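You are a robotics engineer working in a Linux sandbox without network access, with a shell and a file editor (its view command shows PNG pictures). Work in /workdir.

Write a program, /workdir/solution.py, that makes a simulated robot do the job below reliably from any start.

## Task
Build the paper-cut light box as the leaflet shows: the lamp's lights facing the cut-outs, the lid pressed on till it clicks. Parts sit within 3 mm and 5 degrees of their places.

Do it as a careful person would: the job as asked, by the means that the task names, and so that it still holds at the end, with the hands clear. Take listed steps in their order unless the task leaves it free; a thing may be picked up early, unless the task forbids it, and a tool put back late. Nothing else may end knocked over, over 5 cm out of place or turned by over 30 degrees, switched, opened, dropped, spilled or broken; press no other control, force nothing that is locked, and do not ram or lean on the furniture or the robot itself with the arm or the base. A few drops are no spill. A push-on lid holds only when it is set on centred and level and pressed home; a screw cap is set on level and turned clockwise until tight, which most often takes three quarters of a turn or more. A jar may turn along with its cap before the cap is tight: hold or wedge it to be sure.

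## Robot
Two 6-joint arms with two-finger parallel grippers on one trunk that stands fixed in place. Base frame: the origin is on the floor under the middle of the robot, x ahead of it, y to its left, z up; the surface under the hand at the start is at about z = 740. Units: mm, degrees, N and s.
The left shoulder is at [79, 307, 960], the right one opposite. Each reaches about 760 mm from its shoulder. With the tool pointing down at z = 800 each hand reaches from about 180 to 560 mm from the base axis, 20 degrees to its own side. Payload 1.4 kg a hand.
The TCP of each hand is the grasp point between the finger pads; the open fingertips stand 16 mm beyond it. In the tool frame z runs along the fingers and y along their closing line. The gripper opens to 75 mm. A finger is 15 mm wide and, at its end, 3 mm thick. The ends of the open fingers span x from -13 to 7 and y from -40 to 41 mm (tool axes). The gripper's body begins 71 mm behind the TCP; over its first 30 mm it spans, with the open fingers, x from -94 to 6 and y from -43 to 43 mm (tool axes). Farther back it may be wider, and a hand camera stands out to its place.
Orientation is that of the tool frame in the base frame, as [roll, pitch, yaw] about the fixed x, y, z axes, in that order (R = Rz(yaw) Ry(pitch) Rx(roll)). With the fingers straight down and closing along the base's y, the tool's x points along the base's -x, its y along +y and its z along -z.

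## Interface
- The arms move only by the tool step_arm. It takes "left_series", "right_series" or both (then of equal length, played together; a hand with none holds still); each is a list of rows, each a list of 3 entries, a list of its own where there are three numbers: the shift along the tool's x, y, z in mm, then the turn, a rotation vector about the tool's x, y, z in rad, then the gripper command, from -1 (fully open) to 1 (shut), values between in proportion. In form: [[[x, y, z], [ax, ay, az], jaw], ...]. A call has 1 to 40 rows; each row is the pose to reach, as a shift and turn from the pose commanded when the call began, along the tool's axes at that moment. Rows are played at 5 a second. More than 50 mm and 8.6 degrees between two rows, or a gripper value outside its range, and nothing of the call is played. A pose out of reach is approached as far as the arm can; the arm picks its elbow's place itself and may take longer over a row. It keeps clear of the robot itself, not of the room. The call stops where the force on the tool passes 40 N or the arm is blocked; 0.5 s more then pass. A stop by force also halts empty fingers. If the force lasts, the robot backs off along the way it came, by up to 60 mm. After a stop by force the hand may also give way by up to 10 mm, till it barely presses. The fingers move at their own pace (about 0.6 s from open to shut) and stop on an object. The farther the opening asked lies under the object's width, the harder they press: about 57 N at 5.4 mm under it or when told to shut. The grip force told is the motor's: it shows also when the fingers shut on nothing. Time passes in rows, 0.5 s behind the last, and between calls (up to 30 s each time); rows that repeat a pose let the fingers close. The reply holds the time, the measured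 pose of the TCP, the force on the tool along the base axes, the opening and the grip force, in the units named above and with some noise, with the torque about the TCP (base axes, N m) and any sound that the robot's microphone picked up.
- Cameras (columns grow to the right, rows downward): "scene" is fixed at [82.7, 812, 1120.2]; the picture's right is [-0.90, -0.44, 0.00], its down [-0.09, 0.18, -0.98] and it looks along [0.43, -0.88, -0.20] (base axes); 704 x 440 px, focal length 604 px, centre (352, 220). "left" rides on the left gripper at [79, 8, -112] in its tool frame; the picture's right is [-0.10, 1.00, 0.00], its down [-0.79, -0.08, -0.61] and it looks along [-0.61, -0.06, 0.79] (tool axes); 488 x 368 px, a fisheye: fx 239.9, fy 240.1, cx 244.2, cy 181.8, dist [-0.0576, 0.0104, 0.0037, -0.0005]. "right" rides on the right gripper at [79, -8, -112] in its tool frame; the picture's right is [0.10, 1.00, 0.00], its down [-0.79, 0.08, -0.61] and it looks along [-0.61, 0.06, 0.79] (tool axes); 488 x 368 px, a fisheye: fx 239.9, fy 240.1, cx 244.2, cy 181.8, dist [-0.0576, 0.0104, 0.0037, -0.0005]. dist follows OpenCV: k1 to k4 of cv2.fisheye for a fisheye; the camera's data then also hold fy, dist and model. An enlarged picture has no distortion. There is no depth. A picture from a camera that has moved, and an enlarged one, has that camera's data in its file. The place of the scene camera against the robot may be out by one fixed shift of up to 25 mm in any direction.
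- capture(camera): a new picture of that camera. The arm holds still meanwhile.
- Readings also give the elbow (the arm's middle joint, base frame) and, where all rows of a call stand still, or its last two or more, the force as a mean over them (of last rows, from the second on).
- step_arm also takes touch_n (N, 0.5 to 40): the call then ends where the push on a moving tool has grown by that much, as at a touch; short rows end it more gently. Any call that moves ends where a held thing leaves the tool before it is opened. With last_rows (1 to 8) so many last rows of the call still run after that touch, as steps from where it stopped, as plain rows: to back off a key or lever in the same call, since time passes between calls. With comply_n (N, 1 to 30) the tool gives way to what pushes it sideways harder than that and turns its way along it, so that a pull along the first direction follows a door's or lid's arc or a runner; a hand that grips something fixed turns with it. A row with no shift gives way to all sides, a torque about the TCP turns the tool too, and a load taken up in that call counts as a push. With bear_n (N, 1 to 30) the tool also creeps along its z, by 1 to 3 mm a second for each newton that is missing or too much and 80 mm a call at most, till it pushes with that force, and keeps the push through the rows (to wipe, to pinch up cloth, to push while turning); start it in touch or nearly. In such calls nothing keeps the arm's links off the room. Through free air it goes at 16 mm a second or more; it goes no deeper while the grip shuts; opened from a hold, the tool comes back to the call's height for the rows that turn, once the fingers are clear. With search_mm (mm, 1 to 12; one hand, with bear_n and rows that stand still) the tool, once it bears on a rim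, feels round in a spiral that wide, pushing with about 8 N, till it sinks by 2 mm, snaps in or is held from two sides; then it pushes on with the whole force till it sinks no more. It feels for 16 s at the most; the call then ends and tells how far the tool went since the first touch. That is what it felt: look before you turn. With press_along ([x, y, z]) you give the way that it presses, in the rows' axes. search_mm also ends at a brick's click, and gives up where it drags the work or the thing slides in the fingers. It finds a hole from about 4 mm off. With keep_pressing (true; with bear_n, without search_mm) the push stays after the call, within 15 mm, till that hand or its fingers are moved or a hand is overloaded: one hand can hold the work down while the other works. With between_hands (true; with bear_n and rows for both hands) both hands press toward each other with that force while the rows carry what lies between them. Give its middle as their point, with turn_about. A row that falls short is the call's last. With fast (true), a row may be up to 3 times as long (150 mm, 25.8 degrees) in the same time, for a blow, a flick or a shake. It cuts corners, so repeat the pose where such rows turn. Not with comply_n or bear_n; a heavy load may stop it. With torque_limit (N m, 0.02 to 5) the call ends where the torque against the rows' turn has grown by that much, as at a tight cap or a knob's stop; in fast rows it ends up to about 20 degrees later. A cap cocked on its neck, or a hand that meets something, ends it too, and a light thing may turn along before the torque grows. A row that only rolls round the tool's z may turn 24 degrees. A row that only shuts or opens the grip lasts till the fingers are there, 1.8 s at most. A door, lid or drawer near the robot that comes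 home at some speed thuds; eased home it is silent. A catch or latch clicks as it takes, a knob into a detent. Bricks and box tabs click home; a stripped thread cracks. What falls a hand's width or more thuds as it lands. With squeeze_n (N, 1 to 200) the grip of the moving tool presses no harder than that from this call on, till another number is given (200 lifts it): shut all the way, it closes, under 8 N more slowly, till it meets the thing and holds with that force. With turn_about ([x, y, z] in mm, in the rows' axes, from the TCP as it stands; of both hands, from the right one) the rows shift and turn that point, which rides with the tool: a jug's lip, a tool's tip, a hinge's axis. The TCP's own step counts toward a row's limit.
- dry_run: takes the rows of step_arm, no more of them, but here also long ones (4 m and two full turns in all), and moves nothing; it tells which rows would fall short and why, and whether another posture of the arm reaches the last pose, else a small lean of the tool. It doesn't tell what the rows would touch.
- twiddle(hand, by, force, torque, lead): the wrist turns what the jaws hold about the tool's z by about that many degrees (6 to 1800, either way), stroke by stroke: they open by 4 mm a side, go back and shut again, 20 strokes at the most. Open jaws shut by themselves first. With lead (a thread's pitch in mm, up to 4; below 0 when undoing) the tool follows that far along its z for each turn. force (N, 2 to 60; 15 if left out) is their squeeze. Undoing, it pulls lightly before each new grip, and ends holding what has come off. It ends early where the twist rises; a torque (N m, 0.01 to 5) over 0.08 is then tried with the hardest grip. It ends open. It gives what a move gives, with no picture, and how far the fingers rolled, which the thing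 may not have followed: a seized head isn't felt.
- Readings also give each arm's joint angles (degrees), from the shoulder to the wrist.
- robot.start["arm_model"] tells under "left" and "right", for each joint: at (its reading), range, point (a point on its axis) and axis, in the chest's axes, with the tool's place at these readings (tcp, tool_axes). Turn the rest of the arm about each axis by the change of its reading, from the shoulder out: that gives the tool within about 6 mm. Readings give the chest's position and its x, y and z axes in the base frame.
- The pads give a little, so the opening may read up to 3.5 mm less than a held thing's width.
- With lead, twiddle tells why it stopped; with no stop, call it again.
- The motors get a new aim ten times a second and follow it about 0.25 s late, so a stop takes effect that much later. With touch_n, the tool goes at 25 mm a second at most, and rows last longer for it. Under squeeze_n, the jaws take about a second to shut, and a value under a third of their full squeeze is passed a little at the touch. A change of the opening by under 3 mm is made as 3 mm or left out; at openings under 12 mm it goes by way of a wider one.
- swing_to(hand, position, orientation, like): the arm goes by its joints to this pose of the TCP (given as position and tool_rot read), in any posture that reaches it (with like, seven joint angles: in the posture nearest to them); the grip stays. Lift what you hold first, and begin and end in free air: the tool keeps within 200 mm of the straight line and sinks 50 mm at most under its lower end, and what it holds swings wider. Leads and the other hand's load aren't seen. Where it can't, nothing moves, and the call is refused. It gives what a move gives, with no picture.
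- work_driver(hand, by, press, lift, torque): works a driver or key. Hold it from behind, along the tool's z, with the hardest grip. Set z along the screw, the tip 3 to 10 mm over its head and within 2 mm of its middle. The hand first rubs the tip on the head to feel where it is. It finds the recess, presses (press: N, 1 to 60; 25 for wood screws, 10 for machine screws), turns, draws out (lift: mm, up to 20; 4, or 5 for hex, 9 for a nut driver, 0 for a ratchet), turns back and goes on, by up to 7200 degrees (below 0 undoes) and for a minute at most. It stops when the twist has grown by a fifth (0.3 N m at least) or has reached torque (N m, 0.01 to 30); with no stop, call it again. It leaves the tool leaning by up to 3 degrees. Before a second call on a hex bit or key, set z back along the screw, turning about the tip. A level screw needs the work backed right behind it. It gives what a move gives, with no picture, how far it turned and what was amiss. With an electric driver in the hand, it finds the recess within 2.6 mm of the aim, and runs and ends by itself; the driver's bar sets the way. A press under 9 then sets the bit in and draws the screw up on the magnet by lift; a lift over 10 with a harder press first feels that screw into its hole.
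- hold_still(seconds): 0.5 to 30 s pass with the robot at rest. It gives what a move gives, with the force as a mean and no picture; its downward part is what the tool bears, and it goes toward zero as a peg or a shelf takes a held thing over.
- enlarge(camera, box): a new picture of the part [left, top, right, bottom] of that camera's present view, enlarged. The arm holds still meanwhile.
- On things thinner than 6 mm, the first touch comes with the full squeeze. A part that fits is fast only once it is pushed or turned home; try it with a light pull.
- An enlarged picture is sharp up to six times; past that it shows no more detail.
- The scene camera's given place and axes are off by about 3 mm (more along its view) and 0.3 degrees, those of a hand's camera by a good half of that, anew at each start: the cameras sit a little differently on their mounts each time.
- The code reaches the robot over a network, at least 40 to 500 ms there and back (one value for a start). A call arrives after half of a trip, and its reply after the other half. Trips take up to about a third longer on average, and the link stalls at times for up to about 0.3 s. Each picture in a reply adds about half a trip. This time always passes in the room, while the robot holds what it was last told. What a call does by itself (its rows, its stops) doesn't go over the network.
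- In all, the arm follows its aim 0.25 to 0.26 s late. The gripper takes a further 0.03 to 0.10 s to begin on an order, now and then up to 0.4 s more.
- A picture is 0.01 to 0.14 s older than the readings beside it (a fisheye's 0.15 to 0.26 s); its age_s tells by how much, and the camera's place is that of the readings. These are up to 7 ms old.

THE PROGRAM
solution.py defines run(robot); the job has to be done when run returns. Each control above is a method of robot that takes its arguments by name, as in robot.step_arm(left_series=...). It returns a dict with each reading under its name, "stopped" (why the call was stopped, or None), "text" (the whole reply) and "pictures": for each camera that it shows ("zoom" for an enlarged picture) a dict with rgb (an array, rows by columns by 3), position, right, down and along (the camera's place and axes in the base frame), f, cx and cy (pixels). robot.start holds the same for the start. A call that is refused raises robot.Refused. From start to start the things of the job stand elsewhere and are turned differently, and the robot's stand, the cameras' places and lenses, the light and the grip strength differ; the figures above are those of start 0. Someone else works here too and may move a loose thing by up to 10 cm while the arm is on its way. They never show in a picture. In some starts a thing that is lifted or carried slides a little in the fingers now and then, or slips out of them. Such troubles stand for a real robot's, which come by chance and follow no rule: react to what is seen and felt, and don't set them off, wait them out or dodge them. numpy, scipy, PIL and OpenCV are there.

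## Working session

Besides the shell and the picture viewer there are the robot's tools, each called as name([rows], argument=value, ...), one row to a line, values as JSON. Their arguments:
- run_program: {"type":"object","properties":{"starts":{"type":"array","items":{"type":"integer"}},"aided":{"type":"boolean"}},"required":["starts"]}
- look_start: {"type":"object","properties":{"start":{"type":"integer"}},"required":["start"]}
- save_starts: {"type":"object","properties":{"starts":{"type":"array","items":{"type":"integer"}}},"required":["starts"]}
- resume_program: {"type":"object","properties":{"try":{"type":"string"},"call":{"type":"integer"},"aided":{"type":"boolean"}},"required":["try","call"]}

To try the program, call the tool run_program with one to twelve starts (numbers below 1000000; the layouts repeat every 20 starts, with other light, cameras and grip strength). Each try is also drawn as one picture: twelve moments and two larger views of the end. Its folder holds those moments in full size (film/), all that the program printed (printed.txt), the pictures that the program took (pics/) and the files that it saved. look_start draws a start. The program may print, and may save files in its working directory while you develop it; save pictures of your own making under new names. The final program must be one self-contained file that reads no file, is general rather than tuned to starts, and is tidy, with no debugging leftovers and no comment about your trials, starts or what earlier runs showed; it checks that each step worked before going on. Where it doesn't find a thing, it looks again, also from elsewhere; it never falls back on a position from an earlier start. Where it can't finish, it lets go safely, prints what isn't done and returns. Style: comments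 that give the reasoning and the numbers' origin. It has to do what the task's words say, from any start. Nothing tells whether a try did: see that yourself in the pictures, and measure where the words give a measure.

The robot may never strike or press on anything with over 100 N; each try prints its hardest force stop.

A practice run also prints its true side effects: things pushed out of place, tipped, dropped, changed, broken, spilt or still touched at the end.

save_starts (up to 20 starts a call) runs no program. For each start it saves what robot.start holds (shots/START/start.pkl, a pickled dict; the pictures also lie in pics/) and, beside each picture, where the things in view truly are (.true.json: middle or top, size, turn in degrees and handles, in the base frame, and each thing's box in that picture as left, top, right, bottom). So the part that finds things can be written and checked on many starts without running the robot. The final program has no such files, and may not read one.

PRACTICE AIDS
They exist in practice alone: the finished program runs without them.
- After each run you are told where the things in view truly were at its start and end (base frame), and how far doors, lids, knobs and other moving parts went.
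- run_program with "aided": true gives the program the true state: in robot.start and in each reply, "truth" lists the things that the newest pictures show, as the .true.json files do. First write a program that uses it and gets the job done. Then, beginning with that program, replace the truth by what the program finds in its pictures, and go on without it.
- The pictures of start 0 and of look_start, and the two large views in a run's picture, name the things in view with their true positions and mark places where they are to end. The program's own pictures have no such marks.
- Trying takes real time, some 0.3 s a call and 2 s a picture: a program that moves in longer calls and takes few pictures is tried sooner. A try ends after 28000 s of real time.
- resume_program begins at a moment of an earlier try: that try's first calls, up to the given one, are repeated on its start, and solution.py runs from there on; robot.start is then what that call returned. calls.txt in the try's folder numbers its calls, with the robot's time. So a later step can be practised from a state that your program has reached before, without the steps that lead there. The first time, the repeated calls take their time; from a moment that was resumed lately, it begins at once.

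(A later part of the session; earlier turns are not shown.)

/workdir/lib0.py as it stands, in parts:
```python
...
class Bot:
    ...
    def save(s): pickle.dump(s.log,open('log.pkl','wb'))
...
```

```bash
cd /workdir && sed -n 1340,1715p solution.py
```

```text
# under 440 mm from the robot. A board farther off is drawn nearer for the work, though never so
# near that the hands on its front holders would meet the robot's body.
FARTHEST, HANDY, NEAREST = 440, 405, 350

# A gate is where a part's underside has to be in line: the height to start from, the gate's own,
# how far to keep toward the window there, and the height to end at. The lamp has only 1 mm of
# play to the back wall, so it passes the rim farther forward and is lined up again inside.
CARD_GATES = [(RIM + 5, RIB_TOP - 3, 0, RIB_TOP - 7)]
LAMP_GATES = [(RIM + 5, RIM, 1.2, RIM - 4.5), (RIM - 4, RIB_TOP - 1, 0, RIB_TOP - 7)]
LID_GATES = [(RIM + 5, RIM - 1, 0, RIM - 4.5)]
TRIES = 5


class Job(Planner):
    """Builds the box."""

    def __init__(self, robot):
        super().__init__(robot)
        self.fitted = []
        self.clicked = False
        self.taken_from = None         # the pose in which the part in hand stood
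        self.drawn = 0                 # how far the board has been drawn toward the robot
        # The share of all edges that has to confirm a hand's place, more than chance would.
        # Dim or blurred pictures confirm fewer, so each doubt lowers it a little.
        self.proof = .46

    # ---- gripping

    def close_in(self, arm, part, grip, slack):
        """Lowers the open fingers round a part, correcting by the hand's own camera.

        Says whether the part was there.
        """
        arm.opening = part.shape.thickness + 36
        self.go(arm, part.pose @ raised(grip, APPROACH))
        for height in (15, 0, 0):
            expected = np.array([part.pose, arm.pose])
            fit = self.look([arm], part, slack)
            part_off, hand_off = norm(gap(expected, [part.pose, arm.pose])[:, :3], axis=1)
            if fit.support(part) < LIKELY - .1 or part_off > 15:
                arm.glide(raised(arm.pose, APPROACH))
                return False
            tool = part.pose @ raised(grip, height)
            located = fit.support(*self.bodies) > self.proof and hand_off < 25
            if located and norm(gap(arm.pose, tool)[:3]) > 8:
                arm.glide(tool)
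            # Across the fingers it has to be right, along them less so.
            probes = np.array([[0, 0, 10], [-45, 0, -10], [0, 0, -45]])
            if not (located and arm.settle(Goal(tool, probes, tool, [2, 1.2, 2]), 3)):
                self.proof -= .04
                arm.glide(raised(arm.pose, APPROACH), free=False)
                raise Trouble(f'the {arm.name} hand is not where it should be')
        return True

    def clasp(self, arm, part):
        """Shuts the fingers and checks that they stop flat on the part; the pads give a little."""
        thickness = part.shape.thickness
        if not thickness / 5 < arm.grip(0) < 1.15 * thickness:
            self.release(arm, thickness + 36)
            raise Trouble(f'the fingers missed the {part.name}')

    def release(self, arm, opening, height=APPROACH):
        if arm.load:
            arm.load.attach(None)
        arm.grip(opening)
        arm.glide(raised(arm.pose, height), free=False)

    def reach_for(self, part):
        """The arm and the grip for a part. If there is none, the board is drawn nearer first."""
        choice = self.plan(part)
        if choice is None and part.parent is None and self.board_pose[0, 3] > NEAREST:
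            self.slide_board(self.drawn + 35)
            choice = self.plan(part)
        if choice is None:
            raise Trouble(f'the {part.name} is out of reach')
        return choice

    def take(self, part):
        """Grips a panel in its holder, or the lid on the mat."""
        for _ in range(3):
            arm, grip = self.reach_for(part)
            expected = part.pose
            if self.close_in(arm, part, grip, {part: STANDING if part is self.lid else IN_HOLDER}):
                break
            if part.parent is None and norm(gap(expected, part.pose)[:3]) < 15:
                self.find_loose(part)
        else:
            raise Trouble(f'the {part.name} is not seen where it stood')
        self.clasp(arm, part)
        if part.parent is None:
            self.taken_from = part.pose
        part.attach(arm)
        arm.doubt[1:4, 0, 0] += .1     # its weight adds to the sag
        if part is not self.lid:
            part.place = part.squared()

    def lift(self, part):
        """Draws a held part straight up, clear of the holder or the frame."""
        arm, height = part.parent, part.pose[2, 3]
        at_frame = norm((part.pose - self.frame.pose)[:2, 3]) < 60
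        rise = (HOVER if at_frame else LIFT) - height
        if rise > 3:
            arm.glide(raised(arm.pose, rise), step=4, free=False)

    def put_back(self, part):
        """Sets a held part down where it was taken, lining it up just over the holder."""
        arm = part.parent
        for _ in range(3):
            self.lift(part)
            self.go(arm, raised(self.taken_from, LIFT) @ inv(part.place))
            for _ in range(3):
                self.look([arm], part, {part: IN_HAND})
                tool = raised(self.taken_from, HOLDER_HEIGHT + 4) @ inv(part.place)
                arm.settle(self.carrying(part, tolerance=[.8, 2, 2], tool=tool))
            arm.glide(self.taken_from @ inv(part.place), step=3, free=False)
            if part.pose[2, 3] < HOLDER_HEIGHT / 2:
                break
        self.release(arm, part.shape.thickness + 36)
        part.place = self.taken_from

    # ---- moving the board

    def slide_board(self, drawn):
        """Slides the board till it is this much nearer than it lay, by its two front holders."""
        for arm in self.arms:
            self.go(arm, raised(board_grip(arm.side), OVER_PANELS))
            self.look([arm])           # the way down leads along both faces of a cut-out
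            if not self.close_in(arm, self.board, board_grip(arm.side), {}):
                raise Trouble('the holders are not to be seen')
            self.clasp(arm, self.board)
        distance = self.drawn - drawn
        starts = np.array([arm.pose for arm in self.arms])
        # The hands take turns. A step of 15 mm turns the board by less than 2 degrees.
        for done in np.linspace(0, distance, 2 + int(abs(distance) / 15))[1:]:
            for arm, start in zip(self.arms, starts):
                arm.glide(pose([done, 0, 0]) @ start, step=4, free=False)
        before, after = starts[:, :3, 3], np.array([arm.pose[:3, 3] for arm in self.arms])
        left, right = (after - before) * [1, 1, 0]
        yaw = np.degrees((right[0] - left[0]) / norm(before[0] - before[1]))
        middle = before.mean(0)
        self.move_board(pose(middle + (left + right) / 2, turn(2, yaw)) @ pose(-middle))
        self.drawn -= (left[0] + right[0]) / 2
        for arm in self.arms:
            arm.grip(self.board.shape.thickness + 36)
        fit = self.look(self.arms, slack={self.frame: NUDGED})
        for arm in self.arms:
            arm.glide(raised(arm.pose, OVER_PANELS), free=False)
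        # Against the board's friction, the soft arms fall a centimetre or two short.
        if fit.support(self.board) < SURE or abs(self.drawn - drawn) > 25:
            raise Trouble('the board did not slide as far as it should')

    # ---- putting a part in

    def carrying(self, part, height=None, tolerance=1, tool=None):
        """The goal that holds a part over its place, judged at its lower corners and above them."""
        marks = np.r_[part.shape.corners[::2], [[0, 0, 30]]]
        tool = self.seat_pose(part, height) @ inv(part.place) if tool is None else tool
        return Goal(tool, moved(part.place, marks), self.frame.pose, tolerance)

    def mouth(self, part):
        """Points round the rim where a part goes in."""
        width = max(8, part.shape.hull[1, 0])
        return moved(self.seat_pose(part, RIM), grid((-width, width), span(68, 34), [1]))

    def measure(self, part, closely=False):
        """Looks with both hands at a part and the frame. Says whether both were made out."""
        slack = IN_HAND if part.parent in self.arms else IN_SLOT
        slack = {part: LID_IN_HAND if part is self.lid else slack, self.frame: NUDGED}
        focus = np.r_[self.mouth(part), moved(part.pose, .7 * part.shape.corners)]
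        fit = self.look(self.arms, part, slack, focus if closely else None)
        return min(fit.support(part), fit.support(self.frame)) > LIKELY

    def look_on(self, arm, part):
        """Puts a hand where it sees a part's face, the rim and the slots from a slant."""
        targets = np.r_[self.mouth(part), moved(part.pose, part.shape.points[::12]),
                        moved(self.frame.pose, grid((-49, 49), span(78, 39), [RIM + 1]))]
        self.watch(arm, targets,
                   lambda way: -6 * (abs(way[:, 0]) - .65) ** 2 - 7 * (way[:, 2] - .52) ** 2)

    def bring_over(self, part):
        """Carries a part over its place, with the other hand looking on."""
        arm = part.parent
        for attempt in range(4):
            if self.carrying(part, HOVER, 8).miss(arm) > 1:
                self.go(arm, self.carrying(part, HOVER).tool)
            self.look_on(self.other(arm), part)
            if self.measure(part, closely=True):
                if self.carrying(part, HOVER, 25).miss(arm) < 1:
                    return
            elif attempt == 1:
                self.find_loose(self.frame)
        raise Trouble(f'the {part.name} is not seen over the frame')

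    def poised(self, part, start, gate, forward):
        """The goal from which the shoulder alone lowers a part exactly through a gate's height."""
        arm = part.parent
        q = arm.joints_at(pose([-forward, 0, 0]) @ self.carrying(part, gate).tool)
        tool = arm.tool_at(q - (start - gate) * arm.descent(q, part.place[:3, 3]))
        return self.carrying(part, start, [.8, .6 if part is self.lamp else 1, 2], tool)

    def line_up(self, part, *way):
        """Corrects a part's place till a new look finds it within a third of what is caught."""
        arm = part.parent
        if self.poised(part, *way).miss(arm) > 4:
            arm.glide(self.poised(part, *way).tool, step=4)
        for leniency in (1.2, 1.3, 1.5, 1.7, 1.9, 2.2):
            if not arm.settle(self.poised(part, *way), 8):
                return False
            if self.measure(part, closely=True) and self.poised(part, *way).miss(arm) < leniency:
                return True
        return False

    def dip(self, part, gate, end):
        """Lowers a part by the shoulder alone, which hardly scatters sideways and pushes with
        a few newtons only. Says whether the part's underside got through the gate."""
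        arm = part.parent
        for extra in (0, 0, 2, 4, 7):  # the chamfers need a little push: 0.5 N for each mm
            above = part.pose[2, 3] - end
            if above > 1.2 + extra / 4:
                step = (above + extra) * arm.descent(arm.q, part.place[:3, 3])
                arm.follow(arm.q + np.outer([.25, .5, .75, 1], step), free=False)
        return moved(part.pose, part.shape.corners[::2])[:, 2].max() < max(gate, end + 3)

    def enter(self, part):
        """Takes a part through its gates. Says whether it got through all."""
        gates = LID_GATES if part is self.lid else LAMP_GATES if part is self.lamp else CARD_GATES
        return all(self.line_up(part, start, gate, forward) and self.dip(part, gate, end)
                   for start, gate, forward, end in gates)

    def slide_down(self, part):
        """Lowers a panel in its slot. Says whether it went on, and in the right slot.

        That is checked after the first 30 mm: from deeper down, a panel that is drawn out again
        may wedge and lift the light frame.
        """
        arm = part.parent
        release = release_heights(part, self.frame, inv(part.place)[None])[0]
        first = max(RIB_TOP - 30, release)
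        arm.glide(self.carrying(part, first).tool, step=4, free=False)
        if not self.measure(part) or self.carrying(part, first, [5, 6, 12]).miss(arm) > 1:
            return False
        for _ in range(2):
            if part.pose[2, 3] > release + 6:
                arm.glide(self.carrying(part, release).tool, step=4, free=False)
                self.measure(part)
        return True

    def press_lid(self, lid):
        """Presses the lid, whose lip is in the rim, ever harder. Says whether it clicked."""
        arm, snaps = lid.parent, self.snaps
        self.measure(lid)
        if self.carrying(lid, RIM - 4, 3).miss(arm) > 1:
            return False
        rest = arm.q
        for newtons in range(3, 34, 3):                # push fits take 6 to 30 N
            if arm.press(rest, newtons)['stopped'] or self.snaps > snaps:
                break
        arm.press(arm.q, 0)
        self.clicked = self.snaps > snaps
        return self.clicked

    def home_pose(self, part):
        return self.seat_pose(part, RIM - LID_LIP if part is self.lid else FLOOR)

    def is_home(self, part):
        """Looks whether a part sits in its place.

        The frame leaves a part that is home about 1 mm of play. The look, good to 4 mm inside
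        the frame, has to tell it from one that hangs or that sits in the next slot, 13 mm off.
        """
        if not self.measure(part, closely=True) or (part is self.lid and not self.clicked):
            return False
        error = gap(self.home_pose(part), part.pose)
        return norm(error[:3]) < 6 and norm(error[3:]) < 3

    def insert(self, part):
        """Takes a part, brings it into the frame and lets go of it there."""
        self.take(part)
        arm, finish = part.parent, self.press_lid if part is self.lid else self.slide_down
        for _ in range(4):
            self.lift(part)
            self.bring_over(part)
            if self.enter(part) and finish(part):
                break
        else:
            raise Trouble(f'the {part.name} does not go into its place')
        part.attach(None)
        part.place = self.home_pose(part)              # a panel slides the rest by its weight
        part.attach(self.frame)
        self.release(arm, part.shape.thickness + (30 if part is self.lid else 13), 30)

    def trace(self, part):
        """Notes where a part that slipped out has most likely landed: straight below."""
        place, (x, y) = part.pose[:3, 3], part.pose[:2, 0]
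        if norm(place[:2] - self.home_pose(part)[:2, 3]) < 6:
            part.place = self.home_pose(part)
            part.attach(self.frame)
        elif norm(place[:2] - self.taken_from[:2, 3]) < 15:
            part.place = self.taken_from
        else:
            part.place = pose(place * [1, 1, 0], turn(2, np.degrees(np.arctan2(y, x))))

    def fit(self, part):
        """Gets a part home from wherever it is, and makes sure by a look."""
        if part.parent is self.frame:                  # a second look, from other places
            for arm in self.arms:
                self.look_on(arm, part)
            if self.is_home(part):
                return
        if not self.clicked:           # a lid that has clicked would lift the whole box
            self.insert(part)
        if not self.is_home(part):
            raise Trouble(f'the {part.name} is not seen in its place')

    # ---- the order of the work

    def withdraw(self):
        """Sets down what is held, lets go and draws both hands back."""
        for arm in self.arms:
            if arm.load:
                self.put_back(arm.load)
            elif arm.opening == 0:
                self.release(arm, 60)
        for arm in self.arms:
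            self.park(arm)

    def attempt(self, step, *arguments):
        """Does a step. After trouble it starts over with free hands and a fresh look."""
        for tries in range(1, TRIES + 1):
            try:
                if tries > 1:
                    self.withdraw()
                    at_kit = step in (self.fit, self.slide_board)
                    if at_kit and self.overview().support(self.board) < SURE:
                        self.find_board()
                        self.overview()
                return step(*arguments)
            except Trouble as trouble:
                if isinstance(trouble, Dropped):
                    self.trace(trouble.part)
                if tries == TRIES:
                    raise
                print(f'Trying again, because {trouble}.')

    def parts(self):
        return [*self.cards, self.lamp, self.lid]

    def build(self):
        self.attempt(self.survey)
        if self.board_pose[0, 3] > FARTHEST:
            self.attempt(self.slide_board, self.board_pose[0, 3] - HANDY)
        for part in self.parts():
            self.attempt(self.fit, part)
            self.fitted.append(part)

    def tidy_up(self):
        """Puts the board back where it lay, and frees the hands."""
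        try:
            if self.drawn > 20:
                self.attempt(self.withdraw)
                self.attempt(self.slide_board, 0)
        finally:
            self.attempt(self.withdraw)


def run(robot):
    job = Job(robot)
    try:
        job.build()
    except Trouble as trouble:
        missing = ', '.join(part.name for part in job.parts() if part not in job.fitted)
        print(f'Not fitted: {missing}, because {trouble}.')
    try:
        job.tidy_up()
    except Trouble as trouble:
        print(f'Not tidied up, because {trouble}.')
```

```bash
cd /workdir && cat > lastlook.py <<'E'
import glob,re,sys
for d in sorted(glob.glob('runs/025_start*')):
    rows=[l.split() for l in open(d+'/calls.txt')]
    s=''.join({'step_arm':'s','capture':'c','enlarge':'e'}.get(r[3],'?') for r in rows)
    # a close look by both hands, followed by a run of looks by one hand only
    m=[(x.end(1)) for x in re.finditer(r'(ccee)s+cs+cs',s)]
    print(d,[(rows[i-1][0],rows[i-1][1]) for i in m])
E
python lastlook.py; ls runs/025_start807/pics | grep zoom.png | wc -l; grep -c enlarge runs/025_start807/calls.txt
```

```text
runs/025_start800 [('80', '246.2'), ('125', '363.1'), ('162', '471.8'), ('212', '597.3'), ('247', '683.2'), ('315', '854.9'), ('393', '1060.3')]
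runs/025_start803 [('97', '291.0'), ('146', '409.2'), ('191', '525.7'), ('234', '633.8'), ('276', '744.6'), ('359', '921.6'), ('402', '1017.6')]
runs/025_start804 [('84', '252.1'), ('119', '347.3'), ('169', '476.4'), ('212', '593.8'), ('248', '674.8'), ('307', '819.9'), ('396', '1007.6')]
runs/025_start806 [('93', '280.8'), ('143', '411.0'), ('182', '519.3'), ('224', '637.6'), ('264', '744.5'), ('327', '903.6'), ('378', '1024.3')]
runs/025_start807 [('54', '169.8'), ('90', '278.6'), ('128', '385.0'), ('165', '495.3'), ('206', '604.0'), ('264', '743.3')]
runs/025_start809 [('47', '157.9'), ('99', '301.6'), ('142', '418.8'), ('221', '605.2'), ('264', '711.7'), ('319', '853.5')]
runs/025_start810 [('52', '171.3'), ('104', '307.8'), ('146', '425.9'), ('185', '539.5'), ('231', '653.4'), ('302', '861.5')]
runs/025_start812 [('43', '147.5'), ('81', '262.9'), ('124', '377.6'), ('172', '504.3'), ('219', '617.0'), ('282', '765.1')]
runs/025_start814 [('56', '186.2'), ('100', '315.5'), ('142', '437.8'), ('215', '640.9'), ('252', '743.2'), ('318', '918.4'), ('362', '1035.9')]
runs/025_start815 [('89', '273.7'), ('130', '388.2'), ('174', '508.9'), ('214', '625.0'), ('253', '720.6'), ('320', '903.2'), ('365', '1011.3')]
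runs/025_start817 [('90', '284.7'), ('129', '397.0'), ('170', '518.4'), ('214', '649.7'), ('250', '743.6'), ('314', '916.2'), ('363', '1036.7')]
runs/025_start819 [('47', '159.3'), ('86', '279.0'), ('130', '404.4'), ('170', '525.5'), ('228', '662.1'), ('293', '836.9')]
52
52
```

```bash
cd /workdir && cat > lastlook.py <<'E'
import glob,re,sys
from PIL import Image, ImageDraw
tiles=[]
for d in sorted(glob.glob('runs/025_start*')):
    rows=[l.split() for l in open(d+'/calls.txt')]
    s=''.join({'step_arm':'s','capture':'c','enlarge':'e'}.get(r[3],'?') for r in rows)
    m=[(x.end(1)) for x in re.finditer(r'(ccee)s+cs+cs',s)]
    i=m[5]
    k=s[:i].count('e')
    z=sorted(glob.glob(d+'/pics/*_zoom.png'))
    for f in z[k-2:k]:
        im=Image.open(f).convert('RGB'); im.thumbnail((330,260)); ImageDraw.Draw(im).text((3,3),d[-3:],fill=(255,255,0)); tiles.append(im)
W=Image.new('RGB',(330*6,260*4))
for n,t in enumerate(tiles): W.paste(t,(330*(n%6),260*(n//6)))
W.save('lastlook_025.png')
E
python lastlook.py
```

```text
(no output)
```

View /workdir/lastlook_025.png

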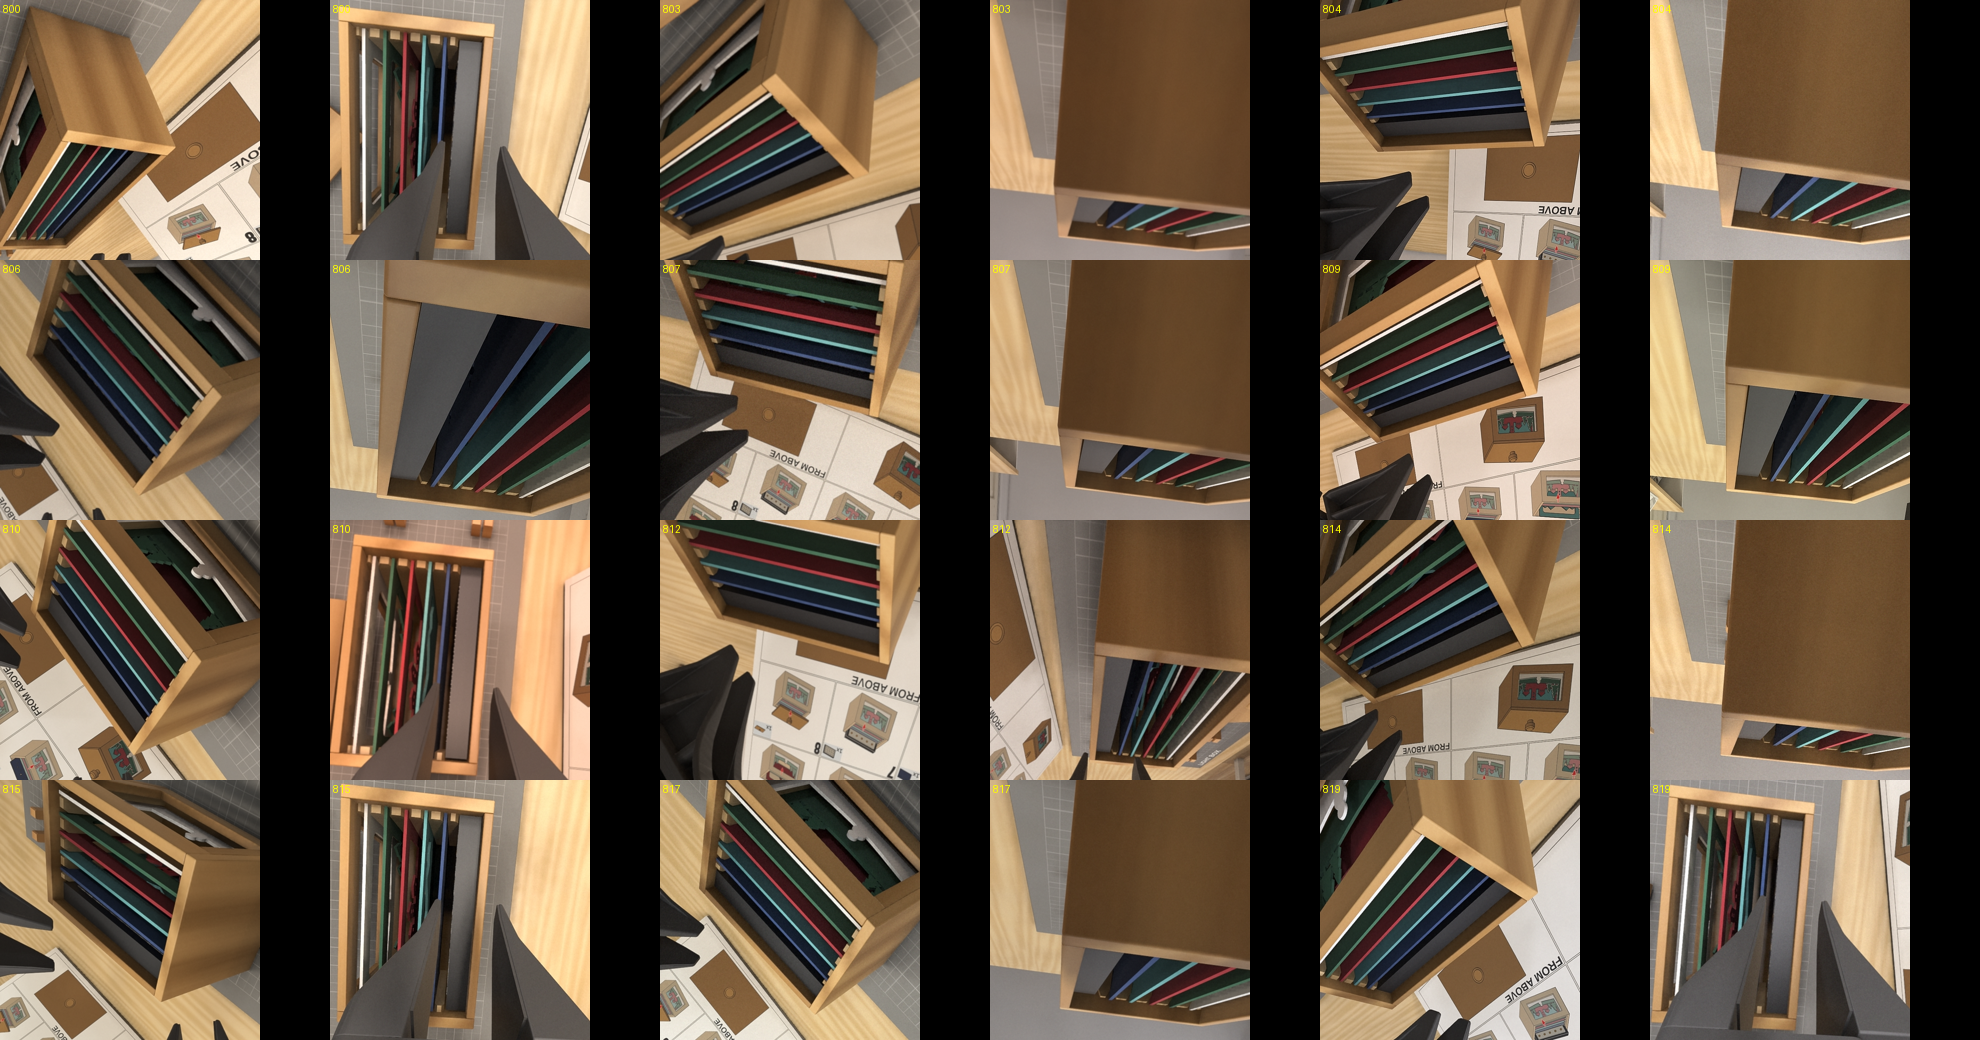

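run_program(starts=[901,902,905,908,911,913,916,918], aided=false)

```text
start 901: the program ran to its end; ended at 849 s after 350 calls; force stops 0; side effects: none; picture: runs/026_start901/film.png
truly, at the start (base frame, mm): snowman cut-out middle [440.0, -250.0, 798.0], turned -90.0 degrees; fir tree cut-out middle [330.0, 200.0, 798.0], turned -90.0 degrees; village cut-out middle [330.0, -250.0, 798.0], turned -90.0 degrees; mountain cut-out middle [520.0, 200.0, 798.0], turned -90.0 degrees; night sky cut-out middle [425.0, 200.0, 798.0], turned -90.0 degrees; battery lamp panel middle [535.0, -250.0, 797.0], turned -90.0 degrees; light box lid middle [320.0, -85.0, 767.0], turned -161.0 degrees; light box frame middle [480.0, -25.0, 806.0], turned -90.0 degrees; light box board middle [420.0, -25.0, 753.0], turned -90.0 degrees
truly, at the end (base frame, mm): snowman cut-out middle [445.0, -25.0, 806.0], turned -90.0 degrees; fir tree cut-out middle [458.0, -25.0, 806.0], turned -90.0 degrees; village cut-out middle [471.0, -25.0, 806.0], turned -90.0 degrees; light box lid middle [480.0, -24.0, 877.0], turned -90.0 degrees

start 902: the program ran to its end; ended at 928 s after 388 calls; force stops 0; side effects: none; picture: runs/026_start902/film.png
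truly, at the start (base frame, mm): snowman cut-out middle [440.0, -150.0, 798.0], turned -90.0 degrees; fir tree cut-out middle [330.0, 300.0, 798.0], turned -90.0 degrees; village cut-out middle [330.0, -150.0, 798.0], turned -90.0 degrees; mountain cut-out middle [520.0, 300.0, 798.0], turned -90.0 degrees; night sky cut-out middle [425.0, 300.0, 798.0], turned -90.0 degrees; battery lamp panel middle [535.0, -150.0, 797.0], turned -90.0 degrees; light box lid middle [313.0, 58.0, 767.0], turned 91.0 degrees; light box frame middle [480.0, 75.0, 806.0], turned -90.0 degrees; light box board middle [420.0, 75.0, 753.0], turned -90.0 degrees
truly, at the end (base frame, mm): snowman cut-out middle [445.0, 74.0, 806.0], turned -90.0 degrees; fir tree cut-out middle [458.0, 74.0, 806.0], turned -90.0 degrees; village cut-out middle [471.0, 75.0, 806.0], turned -89.0 degrees; mountain cut-out middle [484.0, 75.0, 806.0], turned -90.0 degrees; light box lid middle [480.0, 75.0, 877.0], turned 90.0 degrees

start 905: the program ran to its end; ended at 848 s after 321 calls; force stops 0; side effects: none; picture: runs/026_start905/film.png
truly, at the start (base frame, mm): snowman cut-out middle [390.0, -250.0, 798.0], turned -90.0 degrees; fir tree cut-out middle [280.0, 200.0, 798.0], turned -90.0 degrees; village cut-out middle [280.0, -250.0, 798.0], turned -90.0 degrees; mountain cut-out middle [470.0, 200.0, 798.0], turned -90.0 degrees; night sky cut-out middle [375.0, 200.0, 798.0], turned -90.0 degrees; battery lamp panel middle [485.0, -250.0, 797.0], turned -90.0 degrees; light box lid middle [290.0, -25.0, 767.0], turned -90.0 degrees
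truly, at the end (base frame, mm): snowman cut-out middle [395.0, -24.0, 806.0], turned -90.0 degrees; fir tree cut-out middle [408.0, -25.0, 806.0], turned -90.0 degrees; village cut-out middle [421.0, -25.0, 806.0], turned -90.0 degrees; light box lid middle [430.0, -25.0, 877.0], turned -90.0 degrees

start 908: the program ran to its end; ended at 938 s after 375 calls; force stops 0; side effects: none; picture: runs/026_start908/film.png
truly, at the start (base frame, mm): snowman cut-out middle [440.0, -200.0, 798.0], turned -90.0 degrees; fir tree cut-out middle [330.0, 250.0, 798.0], turned -90.0 degrees; village cut-out middle [330.0, -200.0, 798.0], turned -90.0 degrees; mountain cut-out middle [520.0, 250.0, 798.0], turned -90.0 degrees; night sky cut-out middle [425.0, 250.0, 798.0], turned -90.0 degrees; battery lamp panel middle [535.0, -200.0, 797.0], turned -90.0 degrees; light box lid middle [316.0, 4.0, 767.0], turned 171.0 degrees
truly, at the end (base frame, mm): snowman cut-out middle [445.0, 25.0, 806.0], turned -90.0 degrees; fir tree cut-out middle [458.0, 25.0, 806.0], turned -90.0 degrees; village cut-out middle [471.0, 25.0, 806.0], turned -90.0 degrees; mountain cut-out middle [484.0, 25.0, 806.0], turned -90.0 degrees; light box lid middle [480.0, 25.0, 877.0], turned 90.0 degrees

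start 911: the program ran to its end; ended at 957 s after 354 calls; force stops 0; side effects: none; picture: runs/026_start911/film.png
truly, at the start (base frame, mm): snowman cut-out middle [390.0, -200.0, 798.0], turned -90.0 degrees; fir tree cut-out middle [280.0, 250.0, 798.0], turned -90.0 degrees; village cut-out middle [280.0, -200.0, 798.0], turned -90.0 degrees; mountain cut-out middle [470.0, 250.0, 798.0], turned -90.0 degrees; night sky cut-out middle [375.0, 250.0, 798.0], turned -90.0 degrees; battery lamp panel middle [485.0, -200.0, 797.0], turned -90.0 degrees; light box lid middle [290.0, 25.0, 767.0], turned -90.0 degrees; light box frame middle [430.0, 25.0, 806.0], turned -90.0 degrees; light box board middle [370.0, 25.0, 753.0], turned -90.0 degrees; light box leaflet middle [681.0, -46.0, 873.0], turned -83.0 degrees
truly, at the end (base frame, mm): snowman cut-out middle [395.0, 25.0, 806.0], turned -90.0 degrees; fir tree cut-out middle [408.0, 26.0, 806.0], turned -90.0 degrees; village cut-out middle [421.0, 25.0, 806.0], turned -90.0 degrees; mountain cut-out middle [434.0, 25.0, 806.0], turned -90.0 degrees; light box lid middle [430.0, 25.0, 877.0], turned -90.0 degrees

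start 913: the program ran to its end; ended at 844 s after 325 calls; force stops 0; side effects: none; picture: runs/026_start913/film.png
truly, at the start (base frame, mm): snowman cut-out middle [390.0, -200.0, 798.0], turned -90.0 degrees; fir tree cut-out middle [280.0, 250.0, 798.0], turned -90.0 degrees; village cut-out middle [280.0, -200.0, 798.0], turned -90.0 degrees; mountain cut-out middle [470.0, 250.0, 798.0], turned -90.0 degrees; night sky cut-out middle [375.0, 250.0, 798.0], turned -90.0 degrees; battery lamp panel middle [485.0, -200.0, 797.0], turned -90.0 degrees; light box lid middle [290.0, 25.0, 767.0], turned -90.0 degrees; light box frame middle [430.0, 25.0, 806.0], turned -90.0 degrees; light box board middle [370.0, 25.0, 753.0], turned -90.0 degrees; light box leaflet middle [659.0, 60.0, 873.0], turned -85.0 degrees
truly, at the end (base frame, mm): snowman cut-out middle [395.0, 25.0, 806.0], turned -90.0 degrees; fir tree cut-out middle [408.0, 25.0, 806.0], turned -90.0 degrees; village cut-out middle [421.0, 25.0, 806.0], turned -90.0 degrees; mountain cut-out middle [434.0, 25.0, 806.0], turned -90.0 degrees; light box lid middle [430.0, 25.0, 877.0], turned -90.0 degrees

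start 916: the program ran to its end; ended at 1162 s after 436 calls; force stops 0; side effects: none; picture: runs/026_start916/film.png
truly, at the start (base frame, mm): snowman cut-out middle [490.0, -200.0, 798.0], turned -90.0 degrees; fir tree cut-out middle [380.0, 250.0, 798.0], turned -90.0 degrees; village cut-out middle [380.0, -200.0, 798.0], turned -90.0 degrees; mountain cut-out middle [570.0, 250.0, 798.0], turned -90.0 degrees; night sky cut-out middle [475.0, 250.0, 798.0], turned -90.0 degrees; battery lamp panel middle [585.0, -200.0, 797.0], turned -90.0 degrees; light box lid middle [374.0, 33.0, 767.0], turned -80.0 degrees
truly, at the end (base frame, mm): snowman cut-out middle [483.0, 25.0, 806.0], turned -90.0 degrees; fir tree cut-out middle [496.0, 24.0, 806.0], turned -90.0 degrees; village cut-out middle [509.0, 24.0, 806.0], turned -90.0 degrees; light box lid middle [518.0, 24.0, 877.0], turned -90.0 degrees

start 918: the program ran to its end; ended at 858 s after 352 calls; force stops 0; side effects: none; picture: runs/026_start918/film.png
truly, at the start (base frame, mm): snowman cut-out middle [390.0, -200.0, 798.0], turned -90.0 degrees; fir tree cut-out middle [280.0, 250.0, 798.0], turned -90.0 degrees; village cut-out middle [280.0, -200.0, 798.0], turned -90.0 degrees; mountain cut-out middle [470.0, 250.0, 798.0], turned -90.0 degrees; night sky cut-out middle [375.0, 250.0, 798.0], turned -90.0 degrees; battery lamp panel middle [485.0, -200.0, 797.0], turned -90.0 degrees; light box lid middle [278.0, 59.0, 767.0], turned -144.0 degrees; light box frame middle [430.0, 25.0, 806.0], turned -90.0 degrees; light box board middle [370.0, 25.0, 753.0], turned -90.0 degrees
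truly, at the end (base frame, mm): snowman cut-out middle [395.0, 25.0, 806.0], turned -90.0 degrees; fir tree cut-out middle [408.0, 26.0, 806.0], turned -90.0 degrees; village cut-out middle [421.0, 25.0, 806.0], turned -90.0 degrees; mountain cut-out middle [434.0, 26.0, 806.0], turned -90.0 degrees; light box lid middle [430.0, 25.0, 877.0], turned -90.0 degrees
```

```bash
cd /workdir && cat runs/026_start*/printed.txt; cmp solution.py runs/026_start918/solution.py && cmp solution.py runs/025_start800/solution.py && echo same; sed -e 's/025_start/026_start/; s/lastlook_025/lastlook_026/; s/330\*6,260\*4/270*4,260*4/; s/330\*(n%6),260\*(n\/\/6)/270*(n%4),260*(n\/\/4)/' lastlook.py > lastlook2.py && python lastlook2.py
python - <<'E'
import glob
from PIL import Image, ImageDraw
ds=sorted(glob.glob('/workdir/runs/025_start*')+glob.glob('/workdir/runs/026_start*'))
W=Image.new('RGB',(384*5,240*4))
for n,d in enumerate(ds):
    im=Image.open(sorted(glob.glob(d+'/film/*.png'))[-1]).convert('RGB').resize((384,240))
    ImageDraw.Draw(im).text((3,3),d[-3:],fill=(255,0,0))
    W.paste(im,(384*(n%5),240*(n//5)))
W.save('/workdir/ends_025_026.png')
E
```

```text
same
```

View /workdir/lastlook_026.png

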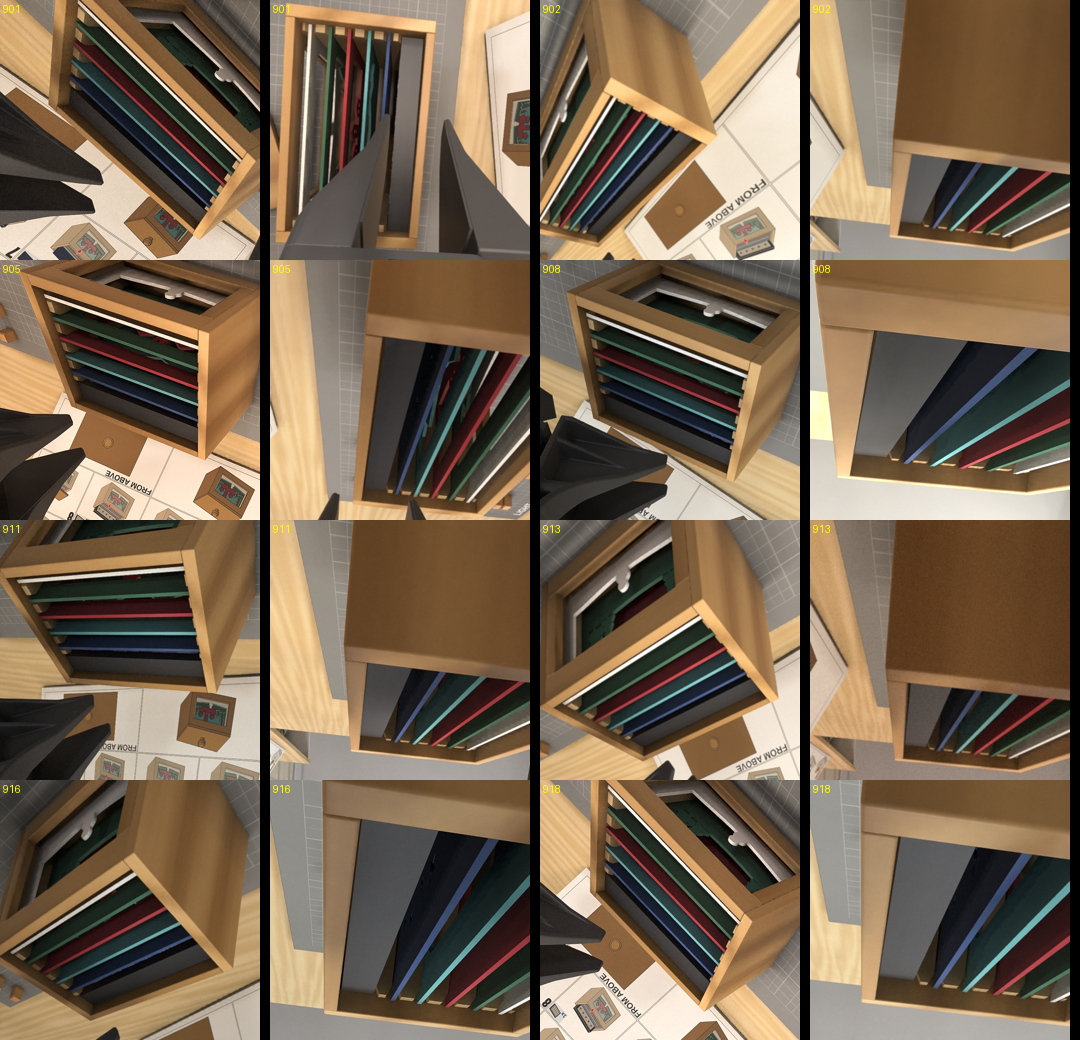

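View /workdir/ends_025_026.png

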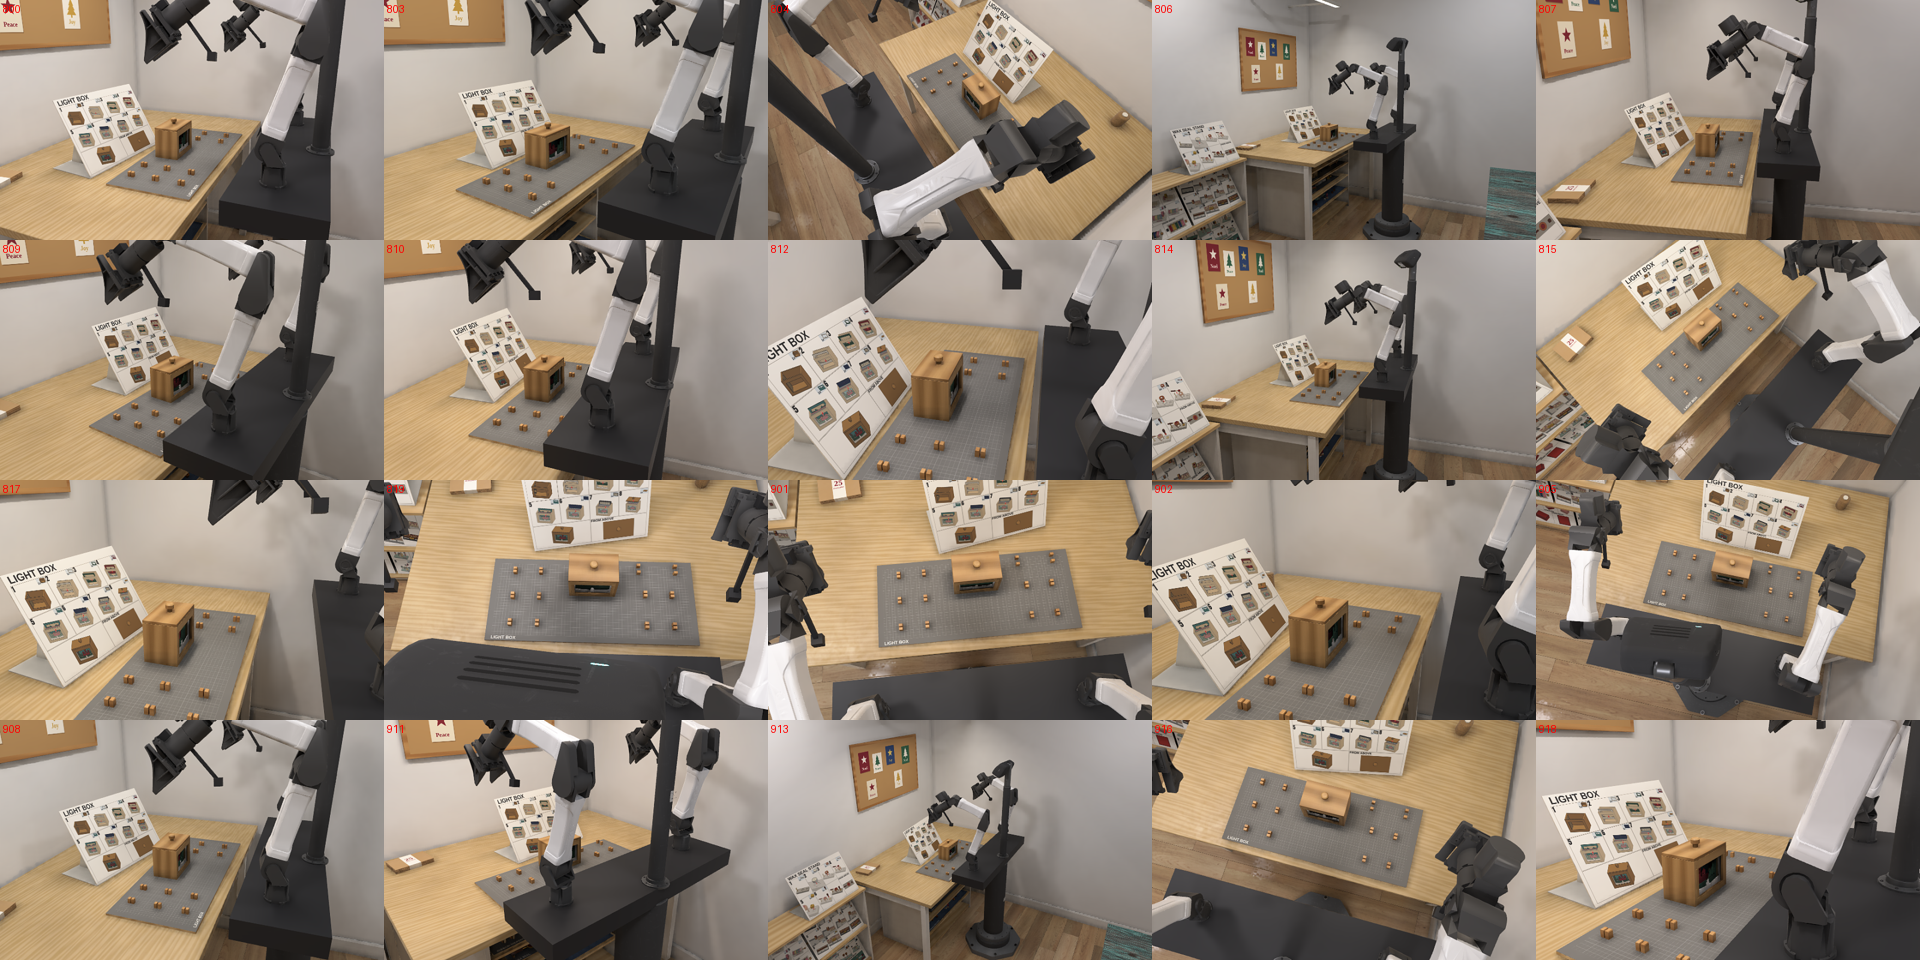

